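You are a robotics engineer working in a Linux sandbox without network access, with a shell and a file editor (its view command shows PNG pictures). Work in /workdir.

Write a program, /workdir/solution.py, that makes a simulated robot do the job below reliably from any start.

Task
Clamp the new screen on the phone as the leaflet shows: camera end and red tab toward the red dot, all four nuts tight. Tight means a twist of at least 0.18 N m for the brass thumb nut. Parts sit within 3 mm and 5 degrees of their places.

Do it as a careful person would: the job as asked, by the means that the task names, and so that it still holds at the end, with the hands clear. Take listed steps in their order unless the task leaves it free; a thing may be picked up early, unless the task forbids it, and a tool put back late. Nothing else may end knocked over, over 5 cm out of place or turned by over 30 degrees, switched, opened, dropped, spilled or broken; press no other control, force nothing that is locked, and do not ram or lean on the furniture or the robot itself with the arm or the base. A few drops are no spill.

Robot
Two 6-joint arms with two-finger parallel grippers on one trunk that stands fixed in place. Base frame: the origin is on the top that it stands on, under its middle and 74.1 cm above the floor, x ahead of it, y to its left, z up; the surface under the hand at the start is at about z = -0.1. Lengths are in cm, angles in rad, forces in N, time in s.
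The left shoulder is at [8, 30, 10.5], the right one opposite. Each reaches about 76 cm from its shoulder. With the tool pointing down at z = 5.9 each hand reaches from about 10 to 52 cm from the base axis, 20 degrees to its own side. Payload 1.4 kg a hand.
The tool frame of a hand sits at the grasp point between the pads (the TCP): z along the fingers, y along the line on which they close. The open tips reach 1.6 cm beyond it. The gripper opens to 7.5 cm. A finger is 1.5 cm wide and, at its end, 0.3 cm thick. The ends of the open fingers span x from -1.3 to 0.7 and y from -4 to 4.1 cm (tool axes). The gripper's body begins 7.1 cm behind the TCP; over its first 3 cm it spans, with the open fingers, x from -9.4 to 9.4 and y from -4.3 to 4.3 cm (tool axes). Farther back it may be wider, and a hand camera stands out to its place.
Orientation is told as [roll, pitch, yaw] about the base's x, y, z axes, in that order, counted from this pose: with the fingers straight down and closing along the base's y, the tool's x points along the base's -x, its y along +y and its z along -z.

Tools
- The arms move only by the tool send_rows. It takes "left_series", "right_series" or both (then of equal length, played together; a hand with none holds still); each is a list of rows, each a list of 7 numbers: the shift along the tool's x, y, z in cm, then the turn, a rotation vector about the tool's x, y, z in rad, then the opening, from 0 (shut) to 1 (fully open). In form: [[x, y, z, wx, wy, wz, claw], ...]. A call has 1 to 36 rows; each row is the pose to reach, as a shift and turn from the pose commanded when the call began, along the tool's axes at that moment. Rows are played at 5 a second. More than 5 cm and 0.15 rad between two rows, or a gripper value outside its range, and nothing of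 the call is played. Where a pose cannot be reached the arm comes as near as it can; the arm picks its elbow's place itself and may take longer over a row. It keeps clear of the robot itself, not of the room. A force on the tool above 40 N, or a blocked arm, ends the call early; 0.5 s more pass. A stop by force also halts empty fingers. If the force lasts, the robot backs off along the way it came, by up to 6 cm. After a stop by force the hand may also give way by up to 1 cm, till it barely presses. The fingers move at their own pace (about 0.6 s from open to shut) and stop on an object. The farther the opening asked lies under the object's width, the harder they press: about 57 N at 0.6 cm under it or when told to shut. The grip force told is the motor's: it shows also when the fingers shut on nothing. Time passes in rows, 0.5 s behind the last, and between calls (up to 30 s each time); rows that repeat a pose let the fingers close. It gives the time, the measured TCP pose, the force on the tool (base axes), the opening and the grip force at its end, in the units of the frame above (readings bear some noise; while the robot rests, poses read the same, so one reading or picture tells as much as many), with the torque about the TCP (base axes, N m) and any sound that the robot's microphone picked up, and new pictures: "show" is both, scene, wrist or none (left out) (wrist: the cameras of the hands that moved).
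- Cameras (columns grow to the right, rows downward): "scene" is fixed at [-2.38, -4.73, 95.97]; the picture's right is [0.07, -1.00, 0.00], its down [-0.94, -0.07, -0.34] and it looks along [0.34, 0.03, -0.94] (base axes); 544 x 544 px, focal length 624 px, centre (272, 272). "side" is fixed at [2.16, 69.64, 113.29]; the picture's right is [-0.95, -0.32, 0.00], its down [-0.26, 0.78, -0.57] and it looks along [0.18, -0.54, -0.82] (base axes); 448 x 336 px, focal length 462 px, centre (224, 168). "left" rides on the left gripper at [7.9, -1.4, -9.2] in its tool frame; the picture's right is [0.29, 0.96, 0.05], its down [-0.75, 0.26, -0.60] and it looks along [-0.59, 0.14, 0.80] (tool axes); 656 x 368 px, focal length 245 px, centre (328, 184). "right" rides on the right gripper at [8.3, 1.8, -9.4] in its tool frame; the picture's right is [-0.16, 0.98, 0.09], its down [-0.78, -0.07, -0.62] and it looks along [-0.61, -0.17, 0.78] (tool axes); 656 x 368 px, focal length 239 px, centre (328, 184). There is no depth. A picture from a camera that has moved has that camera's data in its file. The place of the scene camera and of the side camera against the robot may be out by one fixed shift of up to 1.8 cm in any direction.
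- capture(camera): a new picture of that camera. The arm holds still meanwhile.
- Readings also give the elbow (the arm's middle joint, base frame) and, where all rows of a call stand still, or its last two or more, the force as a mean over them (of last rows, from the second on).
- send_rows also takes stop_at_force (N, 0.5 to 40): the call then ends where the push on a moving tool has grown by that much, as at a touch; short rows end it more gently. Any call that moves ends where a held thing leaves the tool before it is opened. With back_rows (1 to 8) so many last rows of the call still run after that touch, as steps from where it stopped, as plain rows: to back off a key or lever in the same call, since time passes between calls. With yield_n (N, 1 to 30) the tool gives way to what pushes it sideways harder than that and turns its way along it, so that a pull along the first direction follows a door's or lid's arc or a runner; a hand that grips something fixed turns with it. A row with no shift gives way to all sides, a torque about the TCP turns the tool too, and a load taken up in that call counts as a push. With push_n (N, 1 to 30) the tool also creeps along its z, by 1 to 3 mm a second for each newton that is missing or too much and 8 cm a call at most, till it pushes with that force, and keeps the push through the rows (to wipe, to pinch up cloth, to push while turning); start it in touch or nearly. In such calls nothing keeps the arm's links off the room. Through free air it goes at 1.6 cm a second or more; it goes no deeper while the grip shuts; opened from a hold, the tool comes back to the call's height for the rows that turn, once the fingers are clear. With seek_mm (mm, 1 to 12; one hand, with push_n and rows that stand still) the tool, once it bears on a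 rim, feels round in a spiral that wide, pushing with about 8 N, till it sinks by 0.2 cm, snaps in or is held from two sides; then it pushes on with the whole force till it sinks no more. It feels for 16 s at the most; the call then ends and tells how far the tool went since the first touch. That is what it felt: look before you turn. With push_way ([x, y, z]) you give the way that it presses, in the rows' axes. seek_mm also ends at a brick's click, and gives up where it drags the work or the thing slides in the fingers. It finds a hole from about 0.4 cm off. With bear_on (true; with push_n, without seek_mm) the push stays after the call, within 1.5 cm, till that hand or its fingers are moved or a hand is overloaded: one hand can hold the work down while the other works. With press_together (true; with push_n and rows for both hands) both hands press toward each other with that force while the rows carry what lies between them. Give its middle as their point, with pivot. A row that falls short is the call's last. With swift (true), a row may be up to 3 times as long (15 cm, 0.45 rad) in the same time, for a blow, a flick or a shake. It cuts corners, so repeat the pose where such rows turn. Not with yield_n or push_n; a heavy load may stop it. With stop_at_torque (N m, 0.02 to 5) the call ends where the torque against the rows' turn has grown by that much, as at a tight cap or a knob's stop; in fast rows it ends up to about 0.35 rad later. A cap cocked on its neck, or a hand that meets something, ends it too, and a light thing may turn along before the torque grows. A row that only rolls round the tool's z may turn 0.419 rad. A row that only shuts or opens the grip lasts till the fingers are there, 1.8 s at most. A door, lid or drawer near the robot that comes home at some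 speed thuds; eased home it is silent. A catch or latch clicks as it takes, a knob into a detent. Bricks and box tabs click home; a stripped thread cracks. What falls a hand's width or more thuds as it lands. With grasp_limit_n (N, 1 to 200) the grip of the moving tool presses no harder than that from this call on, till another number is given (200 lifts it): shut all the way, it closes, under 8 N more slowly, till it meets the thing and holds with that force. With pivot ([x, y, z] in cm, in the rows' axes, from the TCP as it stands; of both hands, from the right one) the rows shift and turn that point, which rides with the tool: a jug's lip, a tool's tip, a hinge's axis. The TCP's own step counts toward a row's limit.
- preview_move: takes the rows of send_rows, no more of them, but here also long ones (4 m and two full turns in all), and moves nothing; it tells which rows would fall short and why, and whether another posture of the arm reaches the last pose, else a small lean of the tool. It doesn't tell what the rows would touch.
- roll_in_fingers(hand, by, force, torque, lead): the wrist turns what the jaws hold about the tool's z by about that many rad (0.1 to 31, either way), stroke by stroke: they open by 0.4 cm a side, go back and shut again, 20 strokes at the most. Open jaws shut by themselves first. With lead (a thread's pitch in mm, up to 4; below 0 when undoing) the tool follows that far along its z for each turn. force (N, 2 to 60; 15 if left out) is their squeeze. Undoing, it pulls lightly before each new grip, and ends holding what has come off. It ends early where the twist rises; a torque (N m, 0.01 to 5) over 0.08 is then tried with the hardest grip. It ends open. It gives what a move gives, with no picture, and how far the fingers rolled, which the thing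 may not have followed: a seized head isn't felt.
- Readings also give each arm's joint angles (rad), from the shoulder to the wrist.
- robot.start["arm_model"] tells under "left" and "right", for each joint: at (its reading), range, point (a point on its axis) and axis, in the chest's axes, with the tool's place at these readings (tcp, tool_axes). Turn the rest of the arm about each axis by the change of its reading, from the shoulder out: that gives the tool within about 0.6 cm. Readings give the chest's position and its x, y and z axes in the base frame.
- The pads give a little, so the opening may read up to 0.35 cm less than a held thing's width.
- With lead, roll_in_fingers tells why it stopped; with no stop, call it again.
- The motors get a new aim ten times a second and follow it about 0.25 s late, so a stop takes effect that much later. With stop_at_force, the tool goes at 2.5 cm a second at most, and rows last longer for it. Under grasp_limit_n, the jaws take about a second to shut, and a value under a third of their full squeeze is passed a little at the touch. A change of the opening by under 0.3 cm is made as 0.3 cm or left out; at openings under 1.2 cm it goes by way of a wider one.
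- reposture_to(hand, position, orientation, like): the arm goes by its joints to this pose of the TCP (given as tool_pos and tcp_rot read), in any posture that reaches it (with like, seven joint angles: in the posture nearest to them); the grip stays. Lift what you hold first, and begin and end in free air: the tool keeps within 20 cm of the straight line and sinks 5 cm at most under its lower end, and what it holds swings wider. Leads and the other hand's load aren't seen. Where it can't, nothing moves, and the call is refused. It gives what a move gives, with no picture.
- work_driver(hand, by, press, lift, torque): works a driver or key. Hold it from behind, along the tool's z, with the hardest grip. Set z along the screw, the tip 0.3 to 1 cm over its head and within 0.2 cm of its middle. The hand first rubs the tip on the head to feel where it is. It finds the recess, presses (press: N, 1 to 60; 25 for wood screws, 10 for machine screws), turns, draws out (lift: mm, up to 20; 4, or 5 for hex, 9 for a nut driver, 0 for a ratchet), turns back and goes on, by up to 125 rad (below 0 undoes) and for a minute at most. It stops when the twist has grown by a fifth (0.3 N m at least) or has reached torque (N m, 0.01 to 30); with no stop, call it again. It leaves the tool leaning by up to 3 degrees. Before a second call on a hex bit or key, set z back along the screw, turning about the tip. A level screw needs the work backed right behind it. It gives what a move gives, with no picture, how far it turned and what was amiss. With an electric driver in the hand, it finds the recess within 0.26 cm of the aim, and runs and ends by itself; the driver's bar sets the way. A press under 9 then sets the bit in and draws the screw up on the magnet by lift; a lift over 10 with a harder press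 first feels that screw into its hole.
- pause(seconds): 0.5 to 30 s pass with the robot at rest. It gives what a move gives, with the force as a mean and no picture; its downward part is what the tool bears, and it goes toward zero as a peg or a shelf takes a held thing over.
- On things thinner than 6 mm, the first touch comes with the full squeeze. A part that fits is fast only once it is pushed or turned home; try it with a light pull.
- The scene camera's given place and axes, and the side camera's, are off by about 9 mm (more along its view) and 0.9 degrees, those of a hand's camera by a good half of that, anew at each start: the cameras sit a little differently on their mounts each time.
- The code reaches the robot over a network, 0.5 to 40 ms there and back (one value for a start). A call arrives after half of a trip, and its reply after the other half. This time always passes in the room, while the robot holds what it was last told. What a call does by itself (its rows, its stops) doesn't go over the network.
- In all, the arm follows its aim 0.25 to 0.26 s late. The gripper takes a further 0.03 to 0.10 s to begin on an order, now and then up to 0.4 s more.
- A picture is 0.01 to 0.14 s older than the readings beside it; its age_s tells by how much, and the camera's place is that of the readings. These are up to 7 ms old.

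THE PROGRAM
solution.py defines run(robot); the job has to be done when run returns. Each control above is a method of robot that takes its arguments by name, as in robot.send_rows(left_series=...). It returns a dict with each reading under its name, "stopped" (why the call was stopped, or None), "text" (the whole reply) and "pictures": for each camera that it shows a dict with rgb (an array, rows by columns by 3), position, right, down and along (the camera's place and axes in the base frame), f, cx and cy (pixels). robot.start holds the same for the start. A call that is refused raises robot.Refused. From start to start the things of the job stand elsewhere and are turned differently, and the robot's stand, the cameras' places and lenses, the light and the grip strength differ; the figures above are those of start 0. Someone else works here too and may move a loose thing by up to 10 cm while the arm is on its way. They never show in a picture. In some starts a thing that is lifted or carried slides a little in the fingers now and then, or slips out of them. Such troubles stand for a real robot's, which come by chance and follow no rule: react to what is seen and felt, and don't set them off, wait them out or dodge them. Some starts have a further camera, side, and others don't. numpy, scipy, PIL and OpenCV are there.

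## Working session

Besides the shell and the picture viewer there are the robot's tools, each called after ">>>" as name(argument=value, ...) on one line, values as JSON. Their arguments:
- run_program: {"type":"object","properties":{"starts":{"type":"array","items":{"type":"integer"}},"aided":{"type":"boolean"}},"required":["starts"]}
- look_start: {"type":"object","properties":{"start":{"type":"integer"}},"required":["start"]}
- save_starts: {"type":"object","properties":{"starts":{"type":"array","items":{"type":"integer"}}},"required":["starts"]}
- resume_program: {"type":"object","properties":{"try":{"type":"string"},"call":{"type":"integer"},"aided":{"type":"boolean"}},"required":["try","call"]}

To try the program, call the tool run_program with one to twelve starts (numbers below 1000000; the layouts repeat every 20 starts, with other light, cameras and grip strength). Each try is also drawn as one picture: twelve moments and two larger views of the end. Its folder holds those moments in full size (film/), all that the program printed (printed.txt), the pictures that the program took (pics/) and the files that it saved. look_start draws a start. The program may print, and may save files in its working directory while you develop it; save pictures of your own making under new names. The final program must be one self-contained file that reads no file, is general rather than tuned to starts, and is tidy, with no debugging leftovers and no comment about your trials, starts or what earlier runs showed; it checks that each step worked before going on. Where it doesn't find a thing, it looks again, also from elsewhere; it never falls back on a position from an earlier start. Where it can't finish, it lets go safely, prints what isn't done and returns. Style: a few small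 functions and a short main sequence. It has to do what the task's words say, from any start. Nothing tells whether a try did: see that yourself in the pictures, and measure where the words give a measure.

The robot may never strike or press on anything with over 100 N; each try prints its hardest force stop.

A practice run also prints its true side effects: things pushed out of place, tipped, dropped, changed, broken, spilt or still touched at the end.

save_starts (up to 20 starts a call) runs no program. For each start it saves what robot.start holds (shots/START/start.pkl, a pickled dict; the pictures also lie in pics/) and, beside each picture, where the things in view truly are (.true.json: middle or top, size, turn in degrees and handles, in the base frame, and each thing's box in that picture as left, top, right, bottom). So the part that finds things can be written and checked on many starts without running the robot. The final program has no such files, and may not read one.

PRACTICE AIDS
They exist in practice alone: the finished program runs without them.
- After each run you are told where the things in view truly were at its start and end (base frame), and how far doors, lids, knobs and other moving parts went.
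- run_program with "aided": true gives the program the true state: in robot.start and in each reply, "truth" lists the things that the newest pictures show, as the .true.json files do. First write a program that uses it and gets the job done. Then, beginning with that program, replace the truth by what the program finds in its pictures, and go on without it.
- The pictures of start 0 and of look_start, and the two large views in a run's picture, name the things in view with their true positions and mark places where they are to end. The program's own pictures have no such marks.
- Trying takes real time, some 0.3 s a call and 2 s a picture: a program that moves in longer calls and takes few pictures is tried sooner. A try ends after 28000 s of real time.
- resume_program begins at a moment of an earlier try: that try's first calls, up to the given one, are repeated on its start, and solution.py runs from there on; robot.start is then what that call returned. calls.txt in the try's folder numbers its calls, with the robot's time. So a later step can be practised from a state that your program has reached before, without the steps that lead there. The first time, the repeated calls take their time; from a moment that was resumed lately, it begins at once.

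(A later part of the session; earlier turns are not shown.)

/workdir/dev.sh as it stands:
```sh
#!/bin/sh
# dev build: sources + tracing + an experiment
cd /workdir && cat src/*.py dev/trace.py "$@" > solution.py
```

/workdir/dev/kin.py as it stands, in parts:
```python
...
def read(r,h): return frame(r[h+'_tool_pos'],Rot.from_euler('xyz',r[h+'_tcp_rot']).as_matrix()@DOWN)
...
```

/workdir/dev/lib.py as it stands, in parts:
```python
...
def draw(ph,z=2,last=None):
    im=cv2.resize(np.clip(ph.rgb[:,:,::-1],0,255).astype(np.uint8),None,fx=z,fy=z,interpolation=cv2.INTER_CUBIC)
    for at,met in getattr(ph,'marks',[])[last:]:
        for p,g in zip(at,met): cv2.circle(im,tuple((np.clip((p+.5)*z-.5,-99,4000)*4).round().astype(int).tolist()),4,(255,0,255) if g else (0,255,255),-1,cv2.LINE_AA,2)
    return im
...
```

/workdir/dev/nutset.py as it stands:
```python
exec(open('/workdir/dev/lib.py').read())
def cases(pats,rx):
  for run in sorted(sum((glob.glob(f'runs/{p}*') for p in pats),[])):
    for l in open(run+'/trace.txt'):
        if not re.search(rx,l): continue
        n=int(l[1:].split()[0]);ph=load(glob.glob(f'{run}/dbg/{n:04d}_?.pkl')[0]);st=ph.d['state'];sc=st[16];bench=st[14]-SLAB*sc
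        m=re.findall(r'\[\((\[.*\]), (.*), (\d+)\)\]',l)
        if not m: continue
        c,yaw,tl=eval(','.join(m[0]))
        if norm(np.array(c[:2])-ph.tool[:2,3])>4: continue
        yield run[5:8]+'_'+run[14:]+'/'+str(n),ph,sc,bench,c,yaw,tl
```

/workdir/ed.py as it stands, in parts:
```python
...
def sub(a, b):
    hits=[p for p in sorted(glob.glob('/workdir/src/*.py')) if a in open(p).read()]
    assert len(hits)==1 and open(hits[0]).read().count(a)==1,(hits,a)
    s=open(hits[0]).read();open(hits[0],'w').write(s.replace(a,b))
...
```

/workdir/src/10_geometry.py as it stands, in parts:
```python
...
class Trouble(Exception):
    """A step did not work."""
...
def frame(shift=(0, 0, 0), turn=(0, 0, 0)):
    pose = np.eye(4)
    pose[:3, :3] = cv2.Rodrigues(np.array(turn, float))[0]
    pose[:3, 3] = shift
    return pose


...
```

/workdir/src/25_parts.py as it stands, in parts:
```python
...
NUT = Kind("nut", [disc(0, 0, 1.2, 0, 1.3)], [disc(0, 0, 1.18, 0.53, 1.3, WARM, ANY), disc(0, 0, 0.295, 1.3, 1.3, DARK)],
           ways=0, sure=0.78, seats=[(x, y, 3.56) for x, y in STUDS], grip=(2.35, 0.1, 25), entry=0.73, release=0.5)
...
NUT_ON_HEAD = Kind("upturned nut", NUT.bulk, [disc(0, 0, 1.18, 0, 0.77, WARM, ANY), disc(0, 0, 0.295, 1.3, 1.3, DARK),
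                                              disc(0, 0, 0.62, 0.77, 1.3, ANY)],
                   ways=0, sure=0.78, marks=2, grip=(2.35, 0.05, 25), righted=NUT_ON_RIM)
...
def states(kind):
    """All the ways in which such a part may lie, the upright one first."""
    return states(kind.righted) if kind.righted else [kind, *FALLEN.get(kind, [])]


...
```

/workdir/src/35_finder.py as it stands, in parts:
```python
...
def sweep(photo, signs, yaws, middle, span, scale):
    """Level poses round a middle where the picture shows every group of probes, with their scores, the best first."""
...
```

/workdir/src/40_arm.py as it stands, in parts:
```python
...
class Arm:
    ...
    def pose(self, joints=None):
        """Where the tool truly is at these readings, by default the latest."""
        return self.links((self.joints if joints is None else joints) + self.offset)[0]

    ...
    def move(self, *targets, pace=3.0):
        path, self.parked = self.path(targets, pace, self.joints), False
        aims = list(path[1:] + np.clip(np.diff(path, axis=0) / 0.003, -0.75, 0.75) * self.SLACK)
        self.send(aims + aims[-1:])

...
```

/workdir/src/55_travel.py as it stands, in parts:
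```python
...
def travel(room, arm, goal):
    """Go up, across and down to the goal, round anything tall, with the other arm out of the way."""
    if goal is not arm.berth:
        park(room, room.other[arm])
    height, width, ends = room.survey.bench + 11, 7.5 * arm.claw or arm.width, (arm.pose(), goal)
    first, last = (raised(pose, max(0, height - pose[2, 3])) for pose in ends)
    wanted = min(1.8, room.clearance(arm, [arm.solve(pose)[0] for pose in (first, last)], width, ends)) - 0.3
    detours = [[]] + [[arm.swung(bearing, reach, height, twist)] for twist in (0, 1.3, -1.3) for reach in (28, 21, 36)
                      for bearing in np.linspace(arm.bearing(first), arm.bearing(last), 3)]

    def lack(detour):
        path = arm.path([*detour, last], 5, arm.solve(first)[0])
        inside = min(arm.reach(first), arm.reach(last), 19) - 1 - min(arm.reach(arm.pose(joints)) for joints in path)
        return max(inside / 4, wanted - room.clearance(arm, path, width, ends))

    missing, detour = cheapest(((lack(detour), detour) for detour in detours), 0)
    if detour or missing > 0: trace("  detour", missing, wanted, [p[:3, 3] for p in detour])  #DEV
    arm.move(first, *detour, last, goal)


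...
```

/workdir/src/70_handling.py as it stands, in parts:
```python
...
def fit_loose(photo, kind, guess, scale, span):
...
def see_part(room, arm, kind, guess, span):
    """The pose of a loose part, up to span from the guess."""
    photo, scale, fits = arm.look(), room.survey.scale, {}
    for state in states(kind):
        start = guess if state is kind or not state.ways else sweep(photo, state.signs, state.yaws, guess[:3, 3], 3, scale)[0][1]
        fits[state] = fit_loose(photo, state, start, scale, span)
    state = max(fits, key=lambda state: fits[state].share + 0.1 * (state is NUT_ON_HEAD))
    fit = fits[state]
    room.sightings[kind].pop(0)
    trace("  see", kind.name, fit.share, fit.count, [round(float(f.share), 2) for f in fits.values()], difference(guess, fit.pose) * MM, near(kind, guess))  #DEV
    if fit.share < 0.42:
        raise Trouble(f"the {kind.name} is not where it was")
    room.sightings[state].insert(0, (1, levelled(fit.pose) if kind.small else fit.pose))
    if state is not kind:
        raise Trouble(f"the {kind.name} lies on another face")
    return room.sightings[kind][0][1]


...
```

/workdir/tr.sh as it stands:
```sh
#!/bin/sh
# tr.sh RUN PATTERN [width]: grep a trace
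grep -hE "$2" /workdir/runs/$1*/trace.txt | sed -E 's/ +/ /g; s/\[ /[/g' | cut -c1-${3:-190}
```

View /workdir/v/a.png

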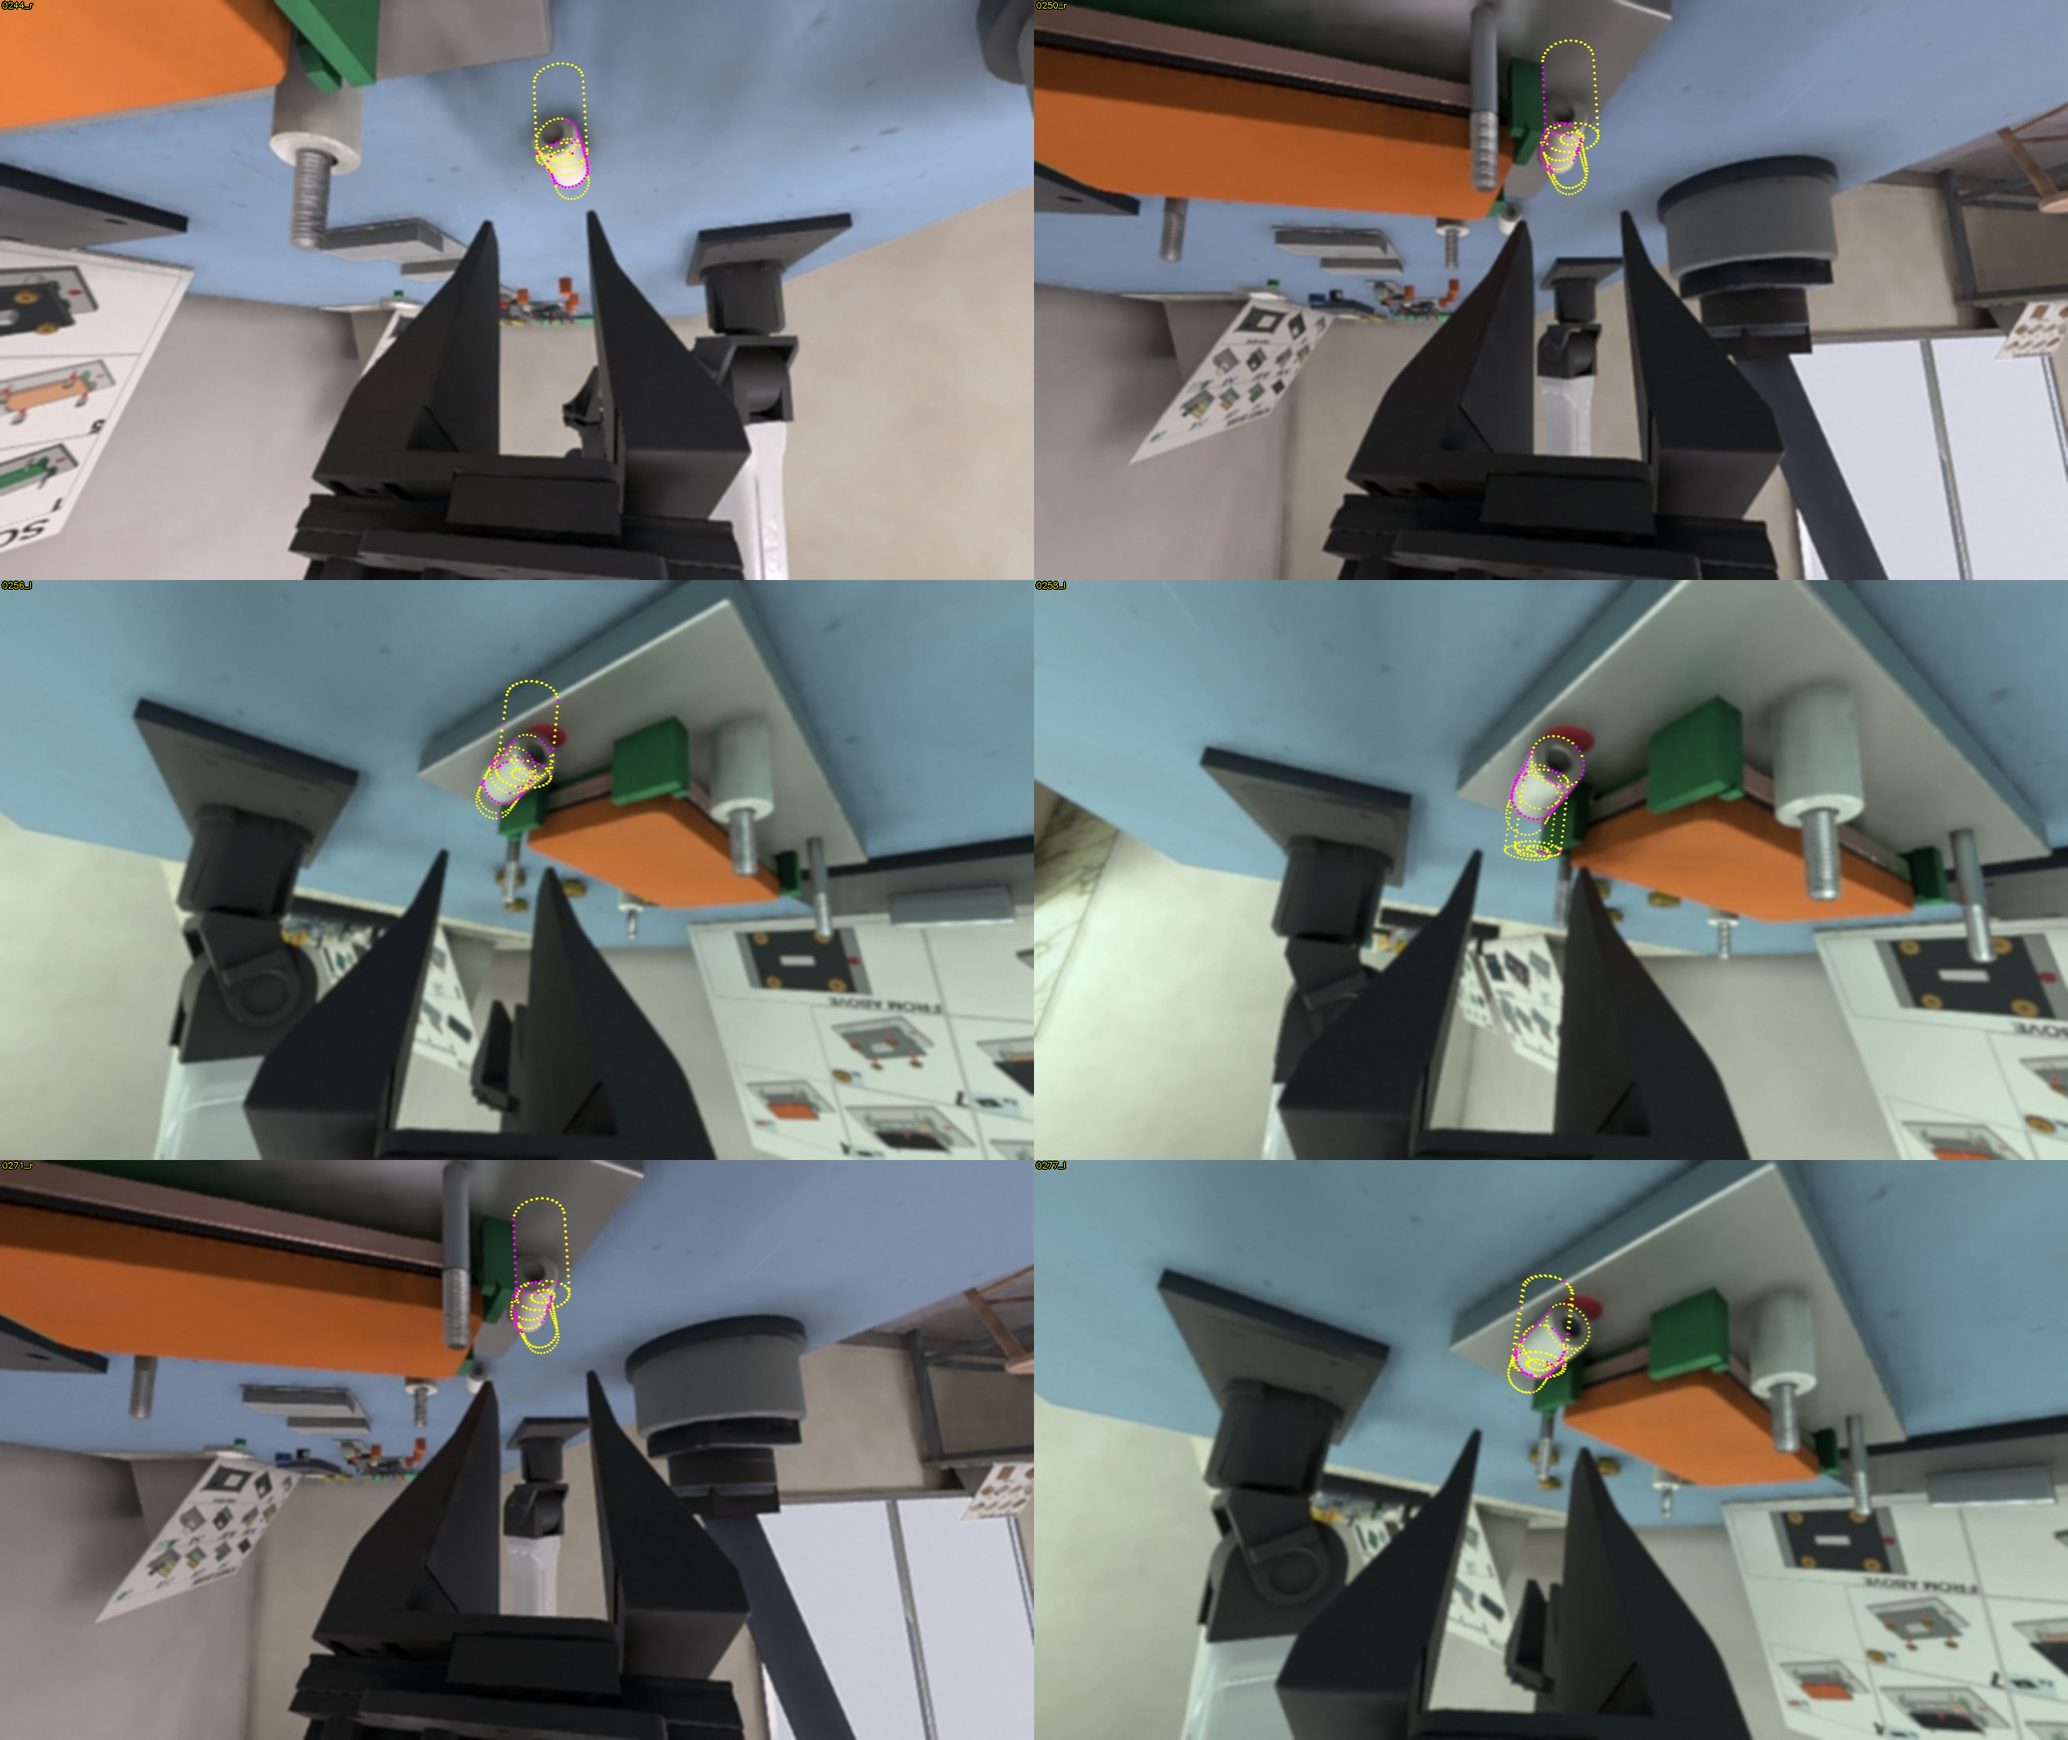

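```bash
cd /workdir && cat > /tmp/t2.py <<'E'
exec(open('/workdir/dev/nutset.py').read())
R=[]
for name,ph,sc,bench,c,yaw,tl in cases(['026','027','028'], r'see (upturned )?nut \d'):
    s,g=sweep(ph,NUT.signs,[0],np.r_[ph.tool[:2,3],bench],3,sc)[0]
    if s<.4 or abs(c[2]-bench-.65)>1: continue
    F=[]
    for k in states(NUT):
        st=g if not k.ways else sweep(ph,k.signs,k.yaws,g[:3,3],3,sc)[0][1]
        F.append(fit_loose(ph,k,st,sc,1))
    R.append((int(tl),name,[round(float(f.share),2) for f in F],[int(f.count) for f in F]))
pickle.dump(R,open('/tmp/R.pkl','wb'))
print(len(R))
for r in R:
    if r[0]>20: print(r)
U=[r for r in R if r[0]<=20]
for r in sorted(U,key=lambda r:-r[3][1]/max(1,r[3][0]))[:6]: print(r)
print()
for r in sorted(U,key=lambda r:-r[3][2]/max(1,r[3][0]))[:6]: print(r)
print()
for r in sorted(U,key=lambda r:r[2][0])[:6]: print(r)
E
time python3 /tmp/t2.py
```

```text
169
(180, '027_51/394', [0.72, 0.56, 0.74], [56, 49, 83])
(180, '027_51/396', [0.71, 0.44, 0.66], [55, 43, 78])
(180, '027_51/695', [0.9, 0.45, 0.71], [63, 42, 82])
(180, '027_51/697', [0.79, 0.41, 0.78], [61, 38, 88])
(0, '026_0/332', [0.43, 0.38, 0.45], [35, 38, 56])
(0, '027_46/688', [0.83, 0.42, 0.27], [50, 39, 32])
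(0, '027_51/294', [0.84, 0.54, 0.42], [60, 46, 45])
(0, '027_48/505', [0.97, 0.55, 0.45], [69, 52, 49])
(0, '027_53/335', [0.87, 0.51, 0.44], [64, 47, 48])
(0, '027_50/410', [0.79, 0.51, 0.38], [59, 43, 46])

(0, '026_0/332', [0.43, 0.38, 0.45], [35, 38, 56])
(0, '027_50/472', [0.85, 0.4, 0.59], [62, 35, 65])
(0, '027_48/503', [0.94, 0.5, 0.55], [67, 42, 66])
(0, '026_9/427', [0.84, 0.48, 0.54], [62, 43, 61])
(0, '028_62/631', [0.87, 0.3, 0.55], [62, 33, 59])
(0, '027_43/604', [0.87, 0.36, 0.51], [63, 36, 56])

(0, '026_0/332', [0.43, 0.38, 0.45], [35, 38, 56])
(0, '028_62/629', [0.7, 0.31, 0.33], [50, 28, 39])
(0, '026_4/349', [0.71, 0.38, 0.28], [52, 37, 41])
(0, '028_62/743', [0.73, 0.35, 0.3], [53, 34, 43])
(0, '027_52/379', [0.75, 0.43, 0.37], [57, 38, 45])
(0, '027_51/558', [0.76, 0.4, 0.42], [55, 36, 47])
real	0m38.964s
user	0m39.027s
sys	0m0.110s
```

```bash
cd /workdir && cat > /tmp/t3.py <<'E'
exec(open('/workdir/dev/nutset.py').read())
ims=[]
for name,ph,sc,bench,c,yaw,tl in cases(['026_start0','025_start0','024_start0'], r'see (upturned )?nut \d'):
    s,g=sweep(ph,NUT.signs,[0],np.r_[ph.tool[:2,3],bench],3,sc)[0]
    f=fit_loose(ph,NUT,g,sc,1)
    f2=fit_loose(ph,NUT,frame([c[0],c[1],bench]),sc,2.5)
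    print(name,c,round(bench,2),s,g[:3,3],round(f.share,2),f.pose[:3,3],round(f2.share,2),f2.pose[:3,3])
    if f.share<.6: cv2.imwrite('v/a.png',draw(ph,2))
E
python3 /tmp/t3.py; ./tr.sh 026_start0 'see nut|PLAN nut|TROUBLE' 200 | tail -22
```

```text
026_0/297 [36.5, -11.2, 0.5] -0.22 1.0 [ 35.459 -11.912  -0.224] 0.87 [ 35.531 -11.909  -0.397] 0.87 [ 35.565 -11.904  -0.453]
026_0/299 [36.5, -11.2, 0.5] -0.22 1.0 [ 35.34  -11.936  -0.224] 0.93 [ 35.409 -11.94   -0.33 ] 0.93 [ 35.423 -11.937  -0.349]
026_0/330 [61.8, -15.3, 0.5] -0.2 0.9432935 [ 62.933 -16.988  -0.199] 0.92 [ 62.536 -17.42    0.175] 0.92 [ 62.552 -17.398   0.161]
026_0/332 [61.8, -15.3, 0.5] -0.2 0.68089426 [ 64.314 -15.322  -0.199] 0.43 [ 63.871 -15.639  -0.111] 0.9 [ 62.905 -17.573   0.45 ]
026_0/336 [44.7, -9.6, 0.5] -0.2 1.0 [ 43.983 -10.176  -0.199] 0.83 [ 43.975 -10.175  -0.269] 0.83 [ 43.992 -10.164  -0.303]
026_0/338 [44.7, -9.6, 0.5] -0.2 0.97467947 [ 43.866 -10.424  -0.199] 0.97 [ 43.973 -10.381  -0.25 ] 0.97 [ 43.991 -10.37   -0.274]
026_0/372 [44.7, -13.9, 0.5] -0.13 1.0 [ 43.747 -14.734  -0.134] 0.88 [ 43.801 -14.692  -0.262] 0.89 [ 43.821 -14.687  -0.294]
026_0/374 [44.7, -13.9, 0.5] -0.13 1.0 [ 43.578 -14.768  -0.134] 0.97 [ 43.731 -14.695  -0.294] 0.97 [ 43.752 -14.69   -0.32 ]
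026_0/396 [61.6, -15.3, 0.5] -0.13 0.9311633 [ 62.484 -17.002  -0.134] 0.87 [ 62.172 -17.475   0.188] 0.85 [ 62.176 -17.47    0.187]
026_0/398 [61.6, -15.3, 0.5] -0.13 0.78287923 [ 63.146 -16.339  -0.134] 0.93 [ 62.479 -17.475   0.309] 0.94 [ 62.48  -17.471   0.308]
026_0/402 [37.8, -5.2, 0.5] -0.13 1.0 [37.107 -5.797 -0.134] 0.85 [37.06  -5.812 -0.039] 0.88 [37.071 -5.806 -0.062]
026_0/404 [37.8, -5.2, 0.5] -0.13 1.0 [37.193 -5.832 -0.134] 0.85 [37.059 -5.885  0.002] 0.88 [37.069 -5.88  -0.011]
026_0/435 [61.6, -15.3, 0.5] -0.11 0.9270954 [ 62.324 -17.202  -0.106] 0.88 [ 62.062 -17.551   0.137] 0.89 [ 62.099 -17.498   0.102]
026_0/437 [61.6, -15.3, 0.5] -0.11 0.58422554 [ 62.927 -16.214  -0.106] 0.84 [ 62.022 -17.679   0.255] 0.78 [ 62.055 -17.602   0.236]
026_0/459 [13.0, -3.8, 0.5] -0.11 0.9486833 [12.611 -4.48  -0.106] 0.89 [12.54  -4.345  0.268] 0.92 [12.536 -4.332  0.289]
026_0/461 [13.0, -3.8, 0.5] -0.11 1.0 [12.565 -4.627 -0.106] 0.93 [12.433 -4.412  0.346] 0.93 [12.429 -4.405  0.359]
[396 553s] see nut 0.583 42 [-13.42 -15.61 0.75 -1.94 -6.06 -0. ] [([61.6, -15.3, 0.5], 41.0, 0)]
[398 556s] see nut 0.359 34 [4.4 -3. 1.3 0.3 -7.31 -0. ] [([61.6, -15.3, 0.5], 41.0, 0)]
[398 556s] TROUBLE the nut is not where it was
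[400 560s] PLAN nut 2.584 left 0 ([37.6, -5.2], 47, 1.2) ([24.4, 11.0], 26, 1.8) (-5.029, -4.623, 3.56)
[402 566s] see nut 0.881 64 [-7.28 -3.8 0.35 1.57 -2.6 -0. ] [([37.8, -5.2, 0.5], 60.0, 0)]
[404 568s] see nut 0.655 51 [-0.15 -0.7 0.47 1.37 -1.22 0. ] [([37.8, -5.2, 0.5], 60.0, 0)]
[433 612s] PLAN nut 23.259 right 0.68 ([61.4, -15.3], 57, 0.9) ([13.0, -3.0], 28, -0.1) None
[435 638s] see nut 0.558 41 [-15.12 -15.61 0.65 -1.28 -2.79 -0. ] [([61.6, -15.3, 0.5], 41.0, 0)]
[437 640s] see nut 0.669 49 [-0.58 0.36 2.03 -2.34 -8.82 -0. ] [([61.6, -15.3, 0.5], 41.0, 0)]
[456 665s] PLAN nut 1.302 left 0 ([13.0, -2.6], 33, 0.2) ([30.8, 5.2], 35, 1.8) (-5.029, 4.623, 3.56)
[459 675s] see nut 0.838 61 [15.58 -11.2 1.06 0.24 -4.42 0. ] [([13.0, -3.8, 0.5], 46.0, 0)]
[461 677s] see nut 0.636 47 [0.22 -1.16 0.86 -0.08 -3.75 -0. ] [([13.0, -3.8, 0.5], 46.0, 0)]
[576 966s] TROUBLE the right arm was stopped (stopped in row 25 (right hand): the held thing left the tool; the commanded pose is now the measured one)
[813 1481s] TROUBLE the left arm was stopped (stopped in row 12 (left hand): the held thing left the tool; the commanded pose is now the measured one)
[1174 2039s] TROUBLE a nut does not get tight
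[1524 2579s] TROUBLE a nut does not get tight
[1640 2904s] TROUBLE a nut does not get tight
[1756 3231s] TROUBLE a nut does not get tight
[1872 3558s] TROUBLE a nut does not get tight
[1988 3886s] TROUBLE a nut does not get tight
[2104 4215s] TROUBLE a nut does not get tight
[2220 4543s] TROUBLE a nut does not get tight
```

```bash
cd /workdir && cat ed.py; python3 - <<'E'
from ed import *
sub("fits[state].share + 0.1 * (state is NUT_ON_HEAD))","fits[state].share * fits[state].count ** 2)")
sub("""    arm.move(first, *detour, last, goal)
""","""    if missing > 1.5 and goal is not arm.berth:
        raise Trouble(f"the {arm.side} arm has no clear way")
    arm.move(first, *detour, last, goal)
""")
E
cat dev/trace.py; ./dev.sh; python3 -c "import solution"
```

```text
import glob
def sub(a, b):
    hits=[p for p in sorted(glob.glob('/workdir/src/*.py')) if a in open(p).read()]
    assert len(hits)==1 and open(hits[0]).read().count(a)==1,(hits,a)
    s=open(hits[0]).read();open(hits[0],'w').write(s.replace(a,b))
def fn(name, text):
    """replace a whole def (top level or method) by text"""
    import re
    for p in sorted(glob.glob('/workdir/src/*.py')):
        s=open(p).read();m=re.search(r'^( *)def '+name+r'\(.*\n(?:\1 +.*\n|\n(?=\1 ))*',s,re.M)
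        if m: open(p,'w').write(s[:m.start()]+text.lstrip('\n')+(s[m.end():] if text else s[m.end():].lstrip('\n')));return
    raise KeyError(name)
import pickle, os, time
np.set_printoptions(precision=2, suppress=True, linewidth=200)
TR = dict(n=0, log=None, robot=None, last=None, calls=0, t=0)
def trace(*a):
    if TR['log'] is None: TR['log'] = open('trace.txt', 'w')
    print(f"[{TR['calls']} {TR['t']:.0f}s]", *[round(float(x), 3) if isinstance(x, (float, np.floating)) else x for x in a], file=TR['log'], flush=True)
def trace_move(arm):
    r = arm.reply; TR['t'] = r['t']
    if TR['t'] > TR.get('cap', 2600): raise SystemError('dev time cap')
    with open('moves.pkl', 'ab') as f: pickle.dump((TR['calls'], arm.side, arm.aim, arm.joints, r[arm.side + '_ft_force'], r[arm.side + '_torque'], arm.chain(arm.joints)), f)
    trace('  mv', arm.side[0], arm.pose()[:3, 3], 'lag', ((arm.aim - arm.joints) * 1000).round().astype(int), 'F', r[arm.side + '_ft_force'], 'w', arm.width, r[arm.side + '_grasp_force'],
          [(k, v) for k, v in r.items() if not k.startswith(('left_', 'right_', 'chest', 'text', 'truth', 'pictures')) and 'joints allow' not in k and k != 't' and v] or '')
def trace_photo(arm, photo):
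    os.makedirs('dbg', exist_ok=True)
    photo.name = f"dbg/{TR['calls']:04d}_{arm.side[0] if arm else 's'}"
    if not arm: pickle.dump(dict(pic=TR["last"], pose=photo.pose, covered=np.packbits(photo.covered)), open(photo.name + ".pkl", "wb"))
    if arm: pickle.dump(dict(pic=TR['last'], pose=photo.pose, mount=arm.mount, width=arm.width, joints=arm.joints, offset=arm.offset, side=arm.side, state=TR['survey'].state if TR.get('survey') else None), open(photo.name + '.pkl', 'wb'))
def trace_fit(photo, at, met):
    if not hasattr(photo, 'name'): return
    if not hasattr(photo, 'im'):
        im = np.clip(photo.rgb[:, :, ::-1], 0, 255).astype(np.uint8)
        photo.im = cv2.resize(im, None, fx=2, fy=2, interpolation=cv2.INTER_CUBIC)
    for p, g in zip(at, met):
        cv2.circle(photo.im, tuple((np.clip((p + .5) * 2 - .5, -99, 3000) * 4).round().astype(int).tolist()), 3, (255, 0, 255) if g else (0, 255, 255), -1, cv2.LINE_AA, 2)
    cv2.imwrite(photo.name + '.jpg', photo.im, [cv2.IMWRITE_JPEG_QUALITY, 88])
class Spy:
    def __init__(s, robot): s.r = robot; s.start = robot.start; s.Refused = robot.Refused; s.truth = robot.start.get('truth'); TR['robot'] = s
    def __getattr__(s, name):
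        def call(**k):
            r = getattr(s.r, name)(**k); TR['calls'] += 1
            if r.get('pictures'):
                p = list(r['pictures'].values())[0]
                TR['last'] = dict(p, rgb=None, png=sorted(os.listdir('pics'), key=lambda f: (int(f.split('_')[0]), f.endswith('png')))[-1])
                s.truth = r.get('truth')
            return r
        return call
def true(name):
    return [(t['centre'], t['yaw'], t['tilt']) for t in (TR['robot'].truth or []) if name in t['name'].split()]
MM = np.array([10, 10, 10, 1e3, 1e3, 1e3])
def near(kind, pose):
    return sorted(true(states(kind)[0].name), key=lambda t: norm(t[0] - pose[:3, 3]))[:1]
```

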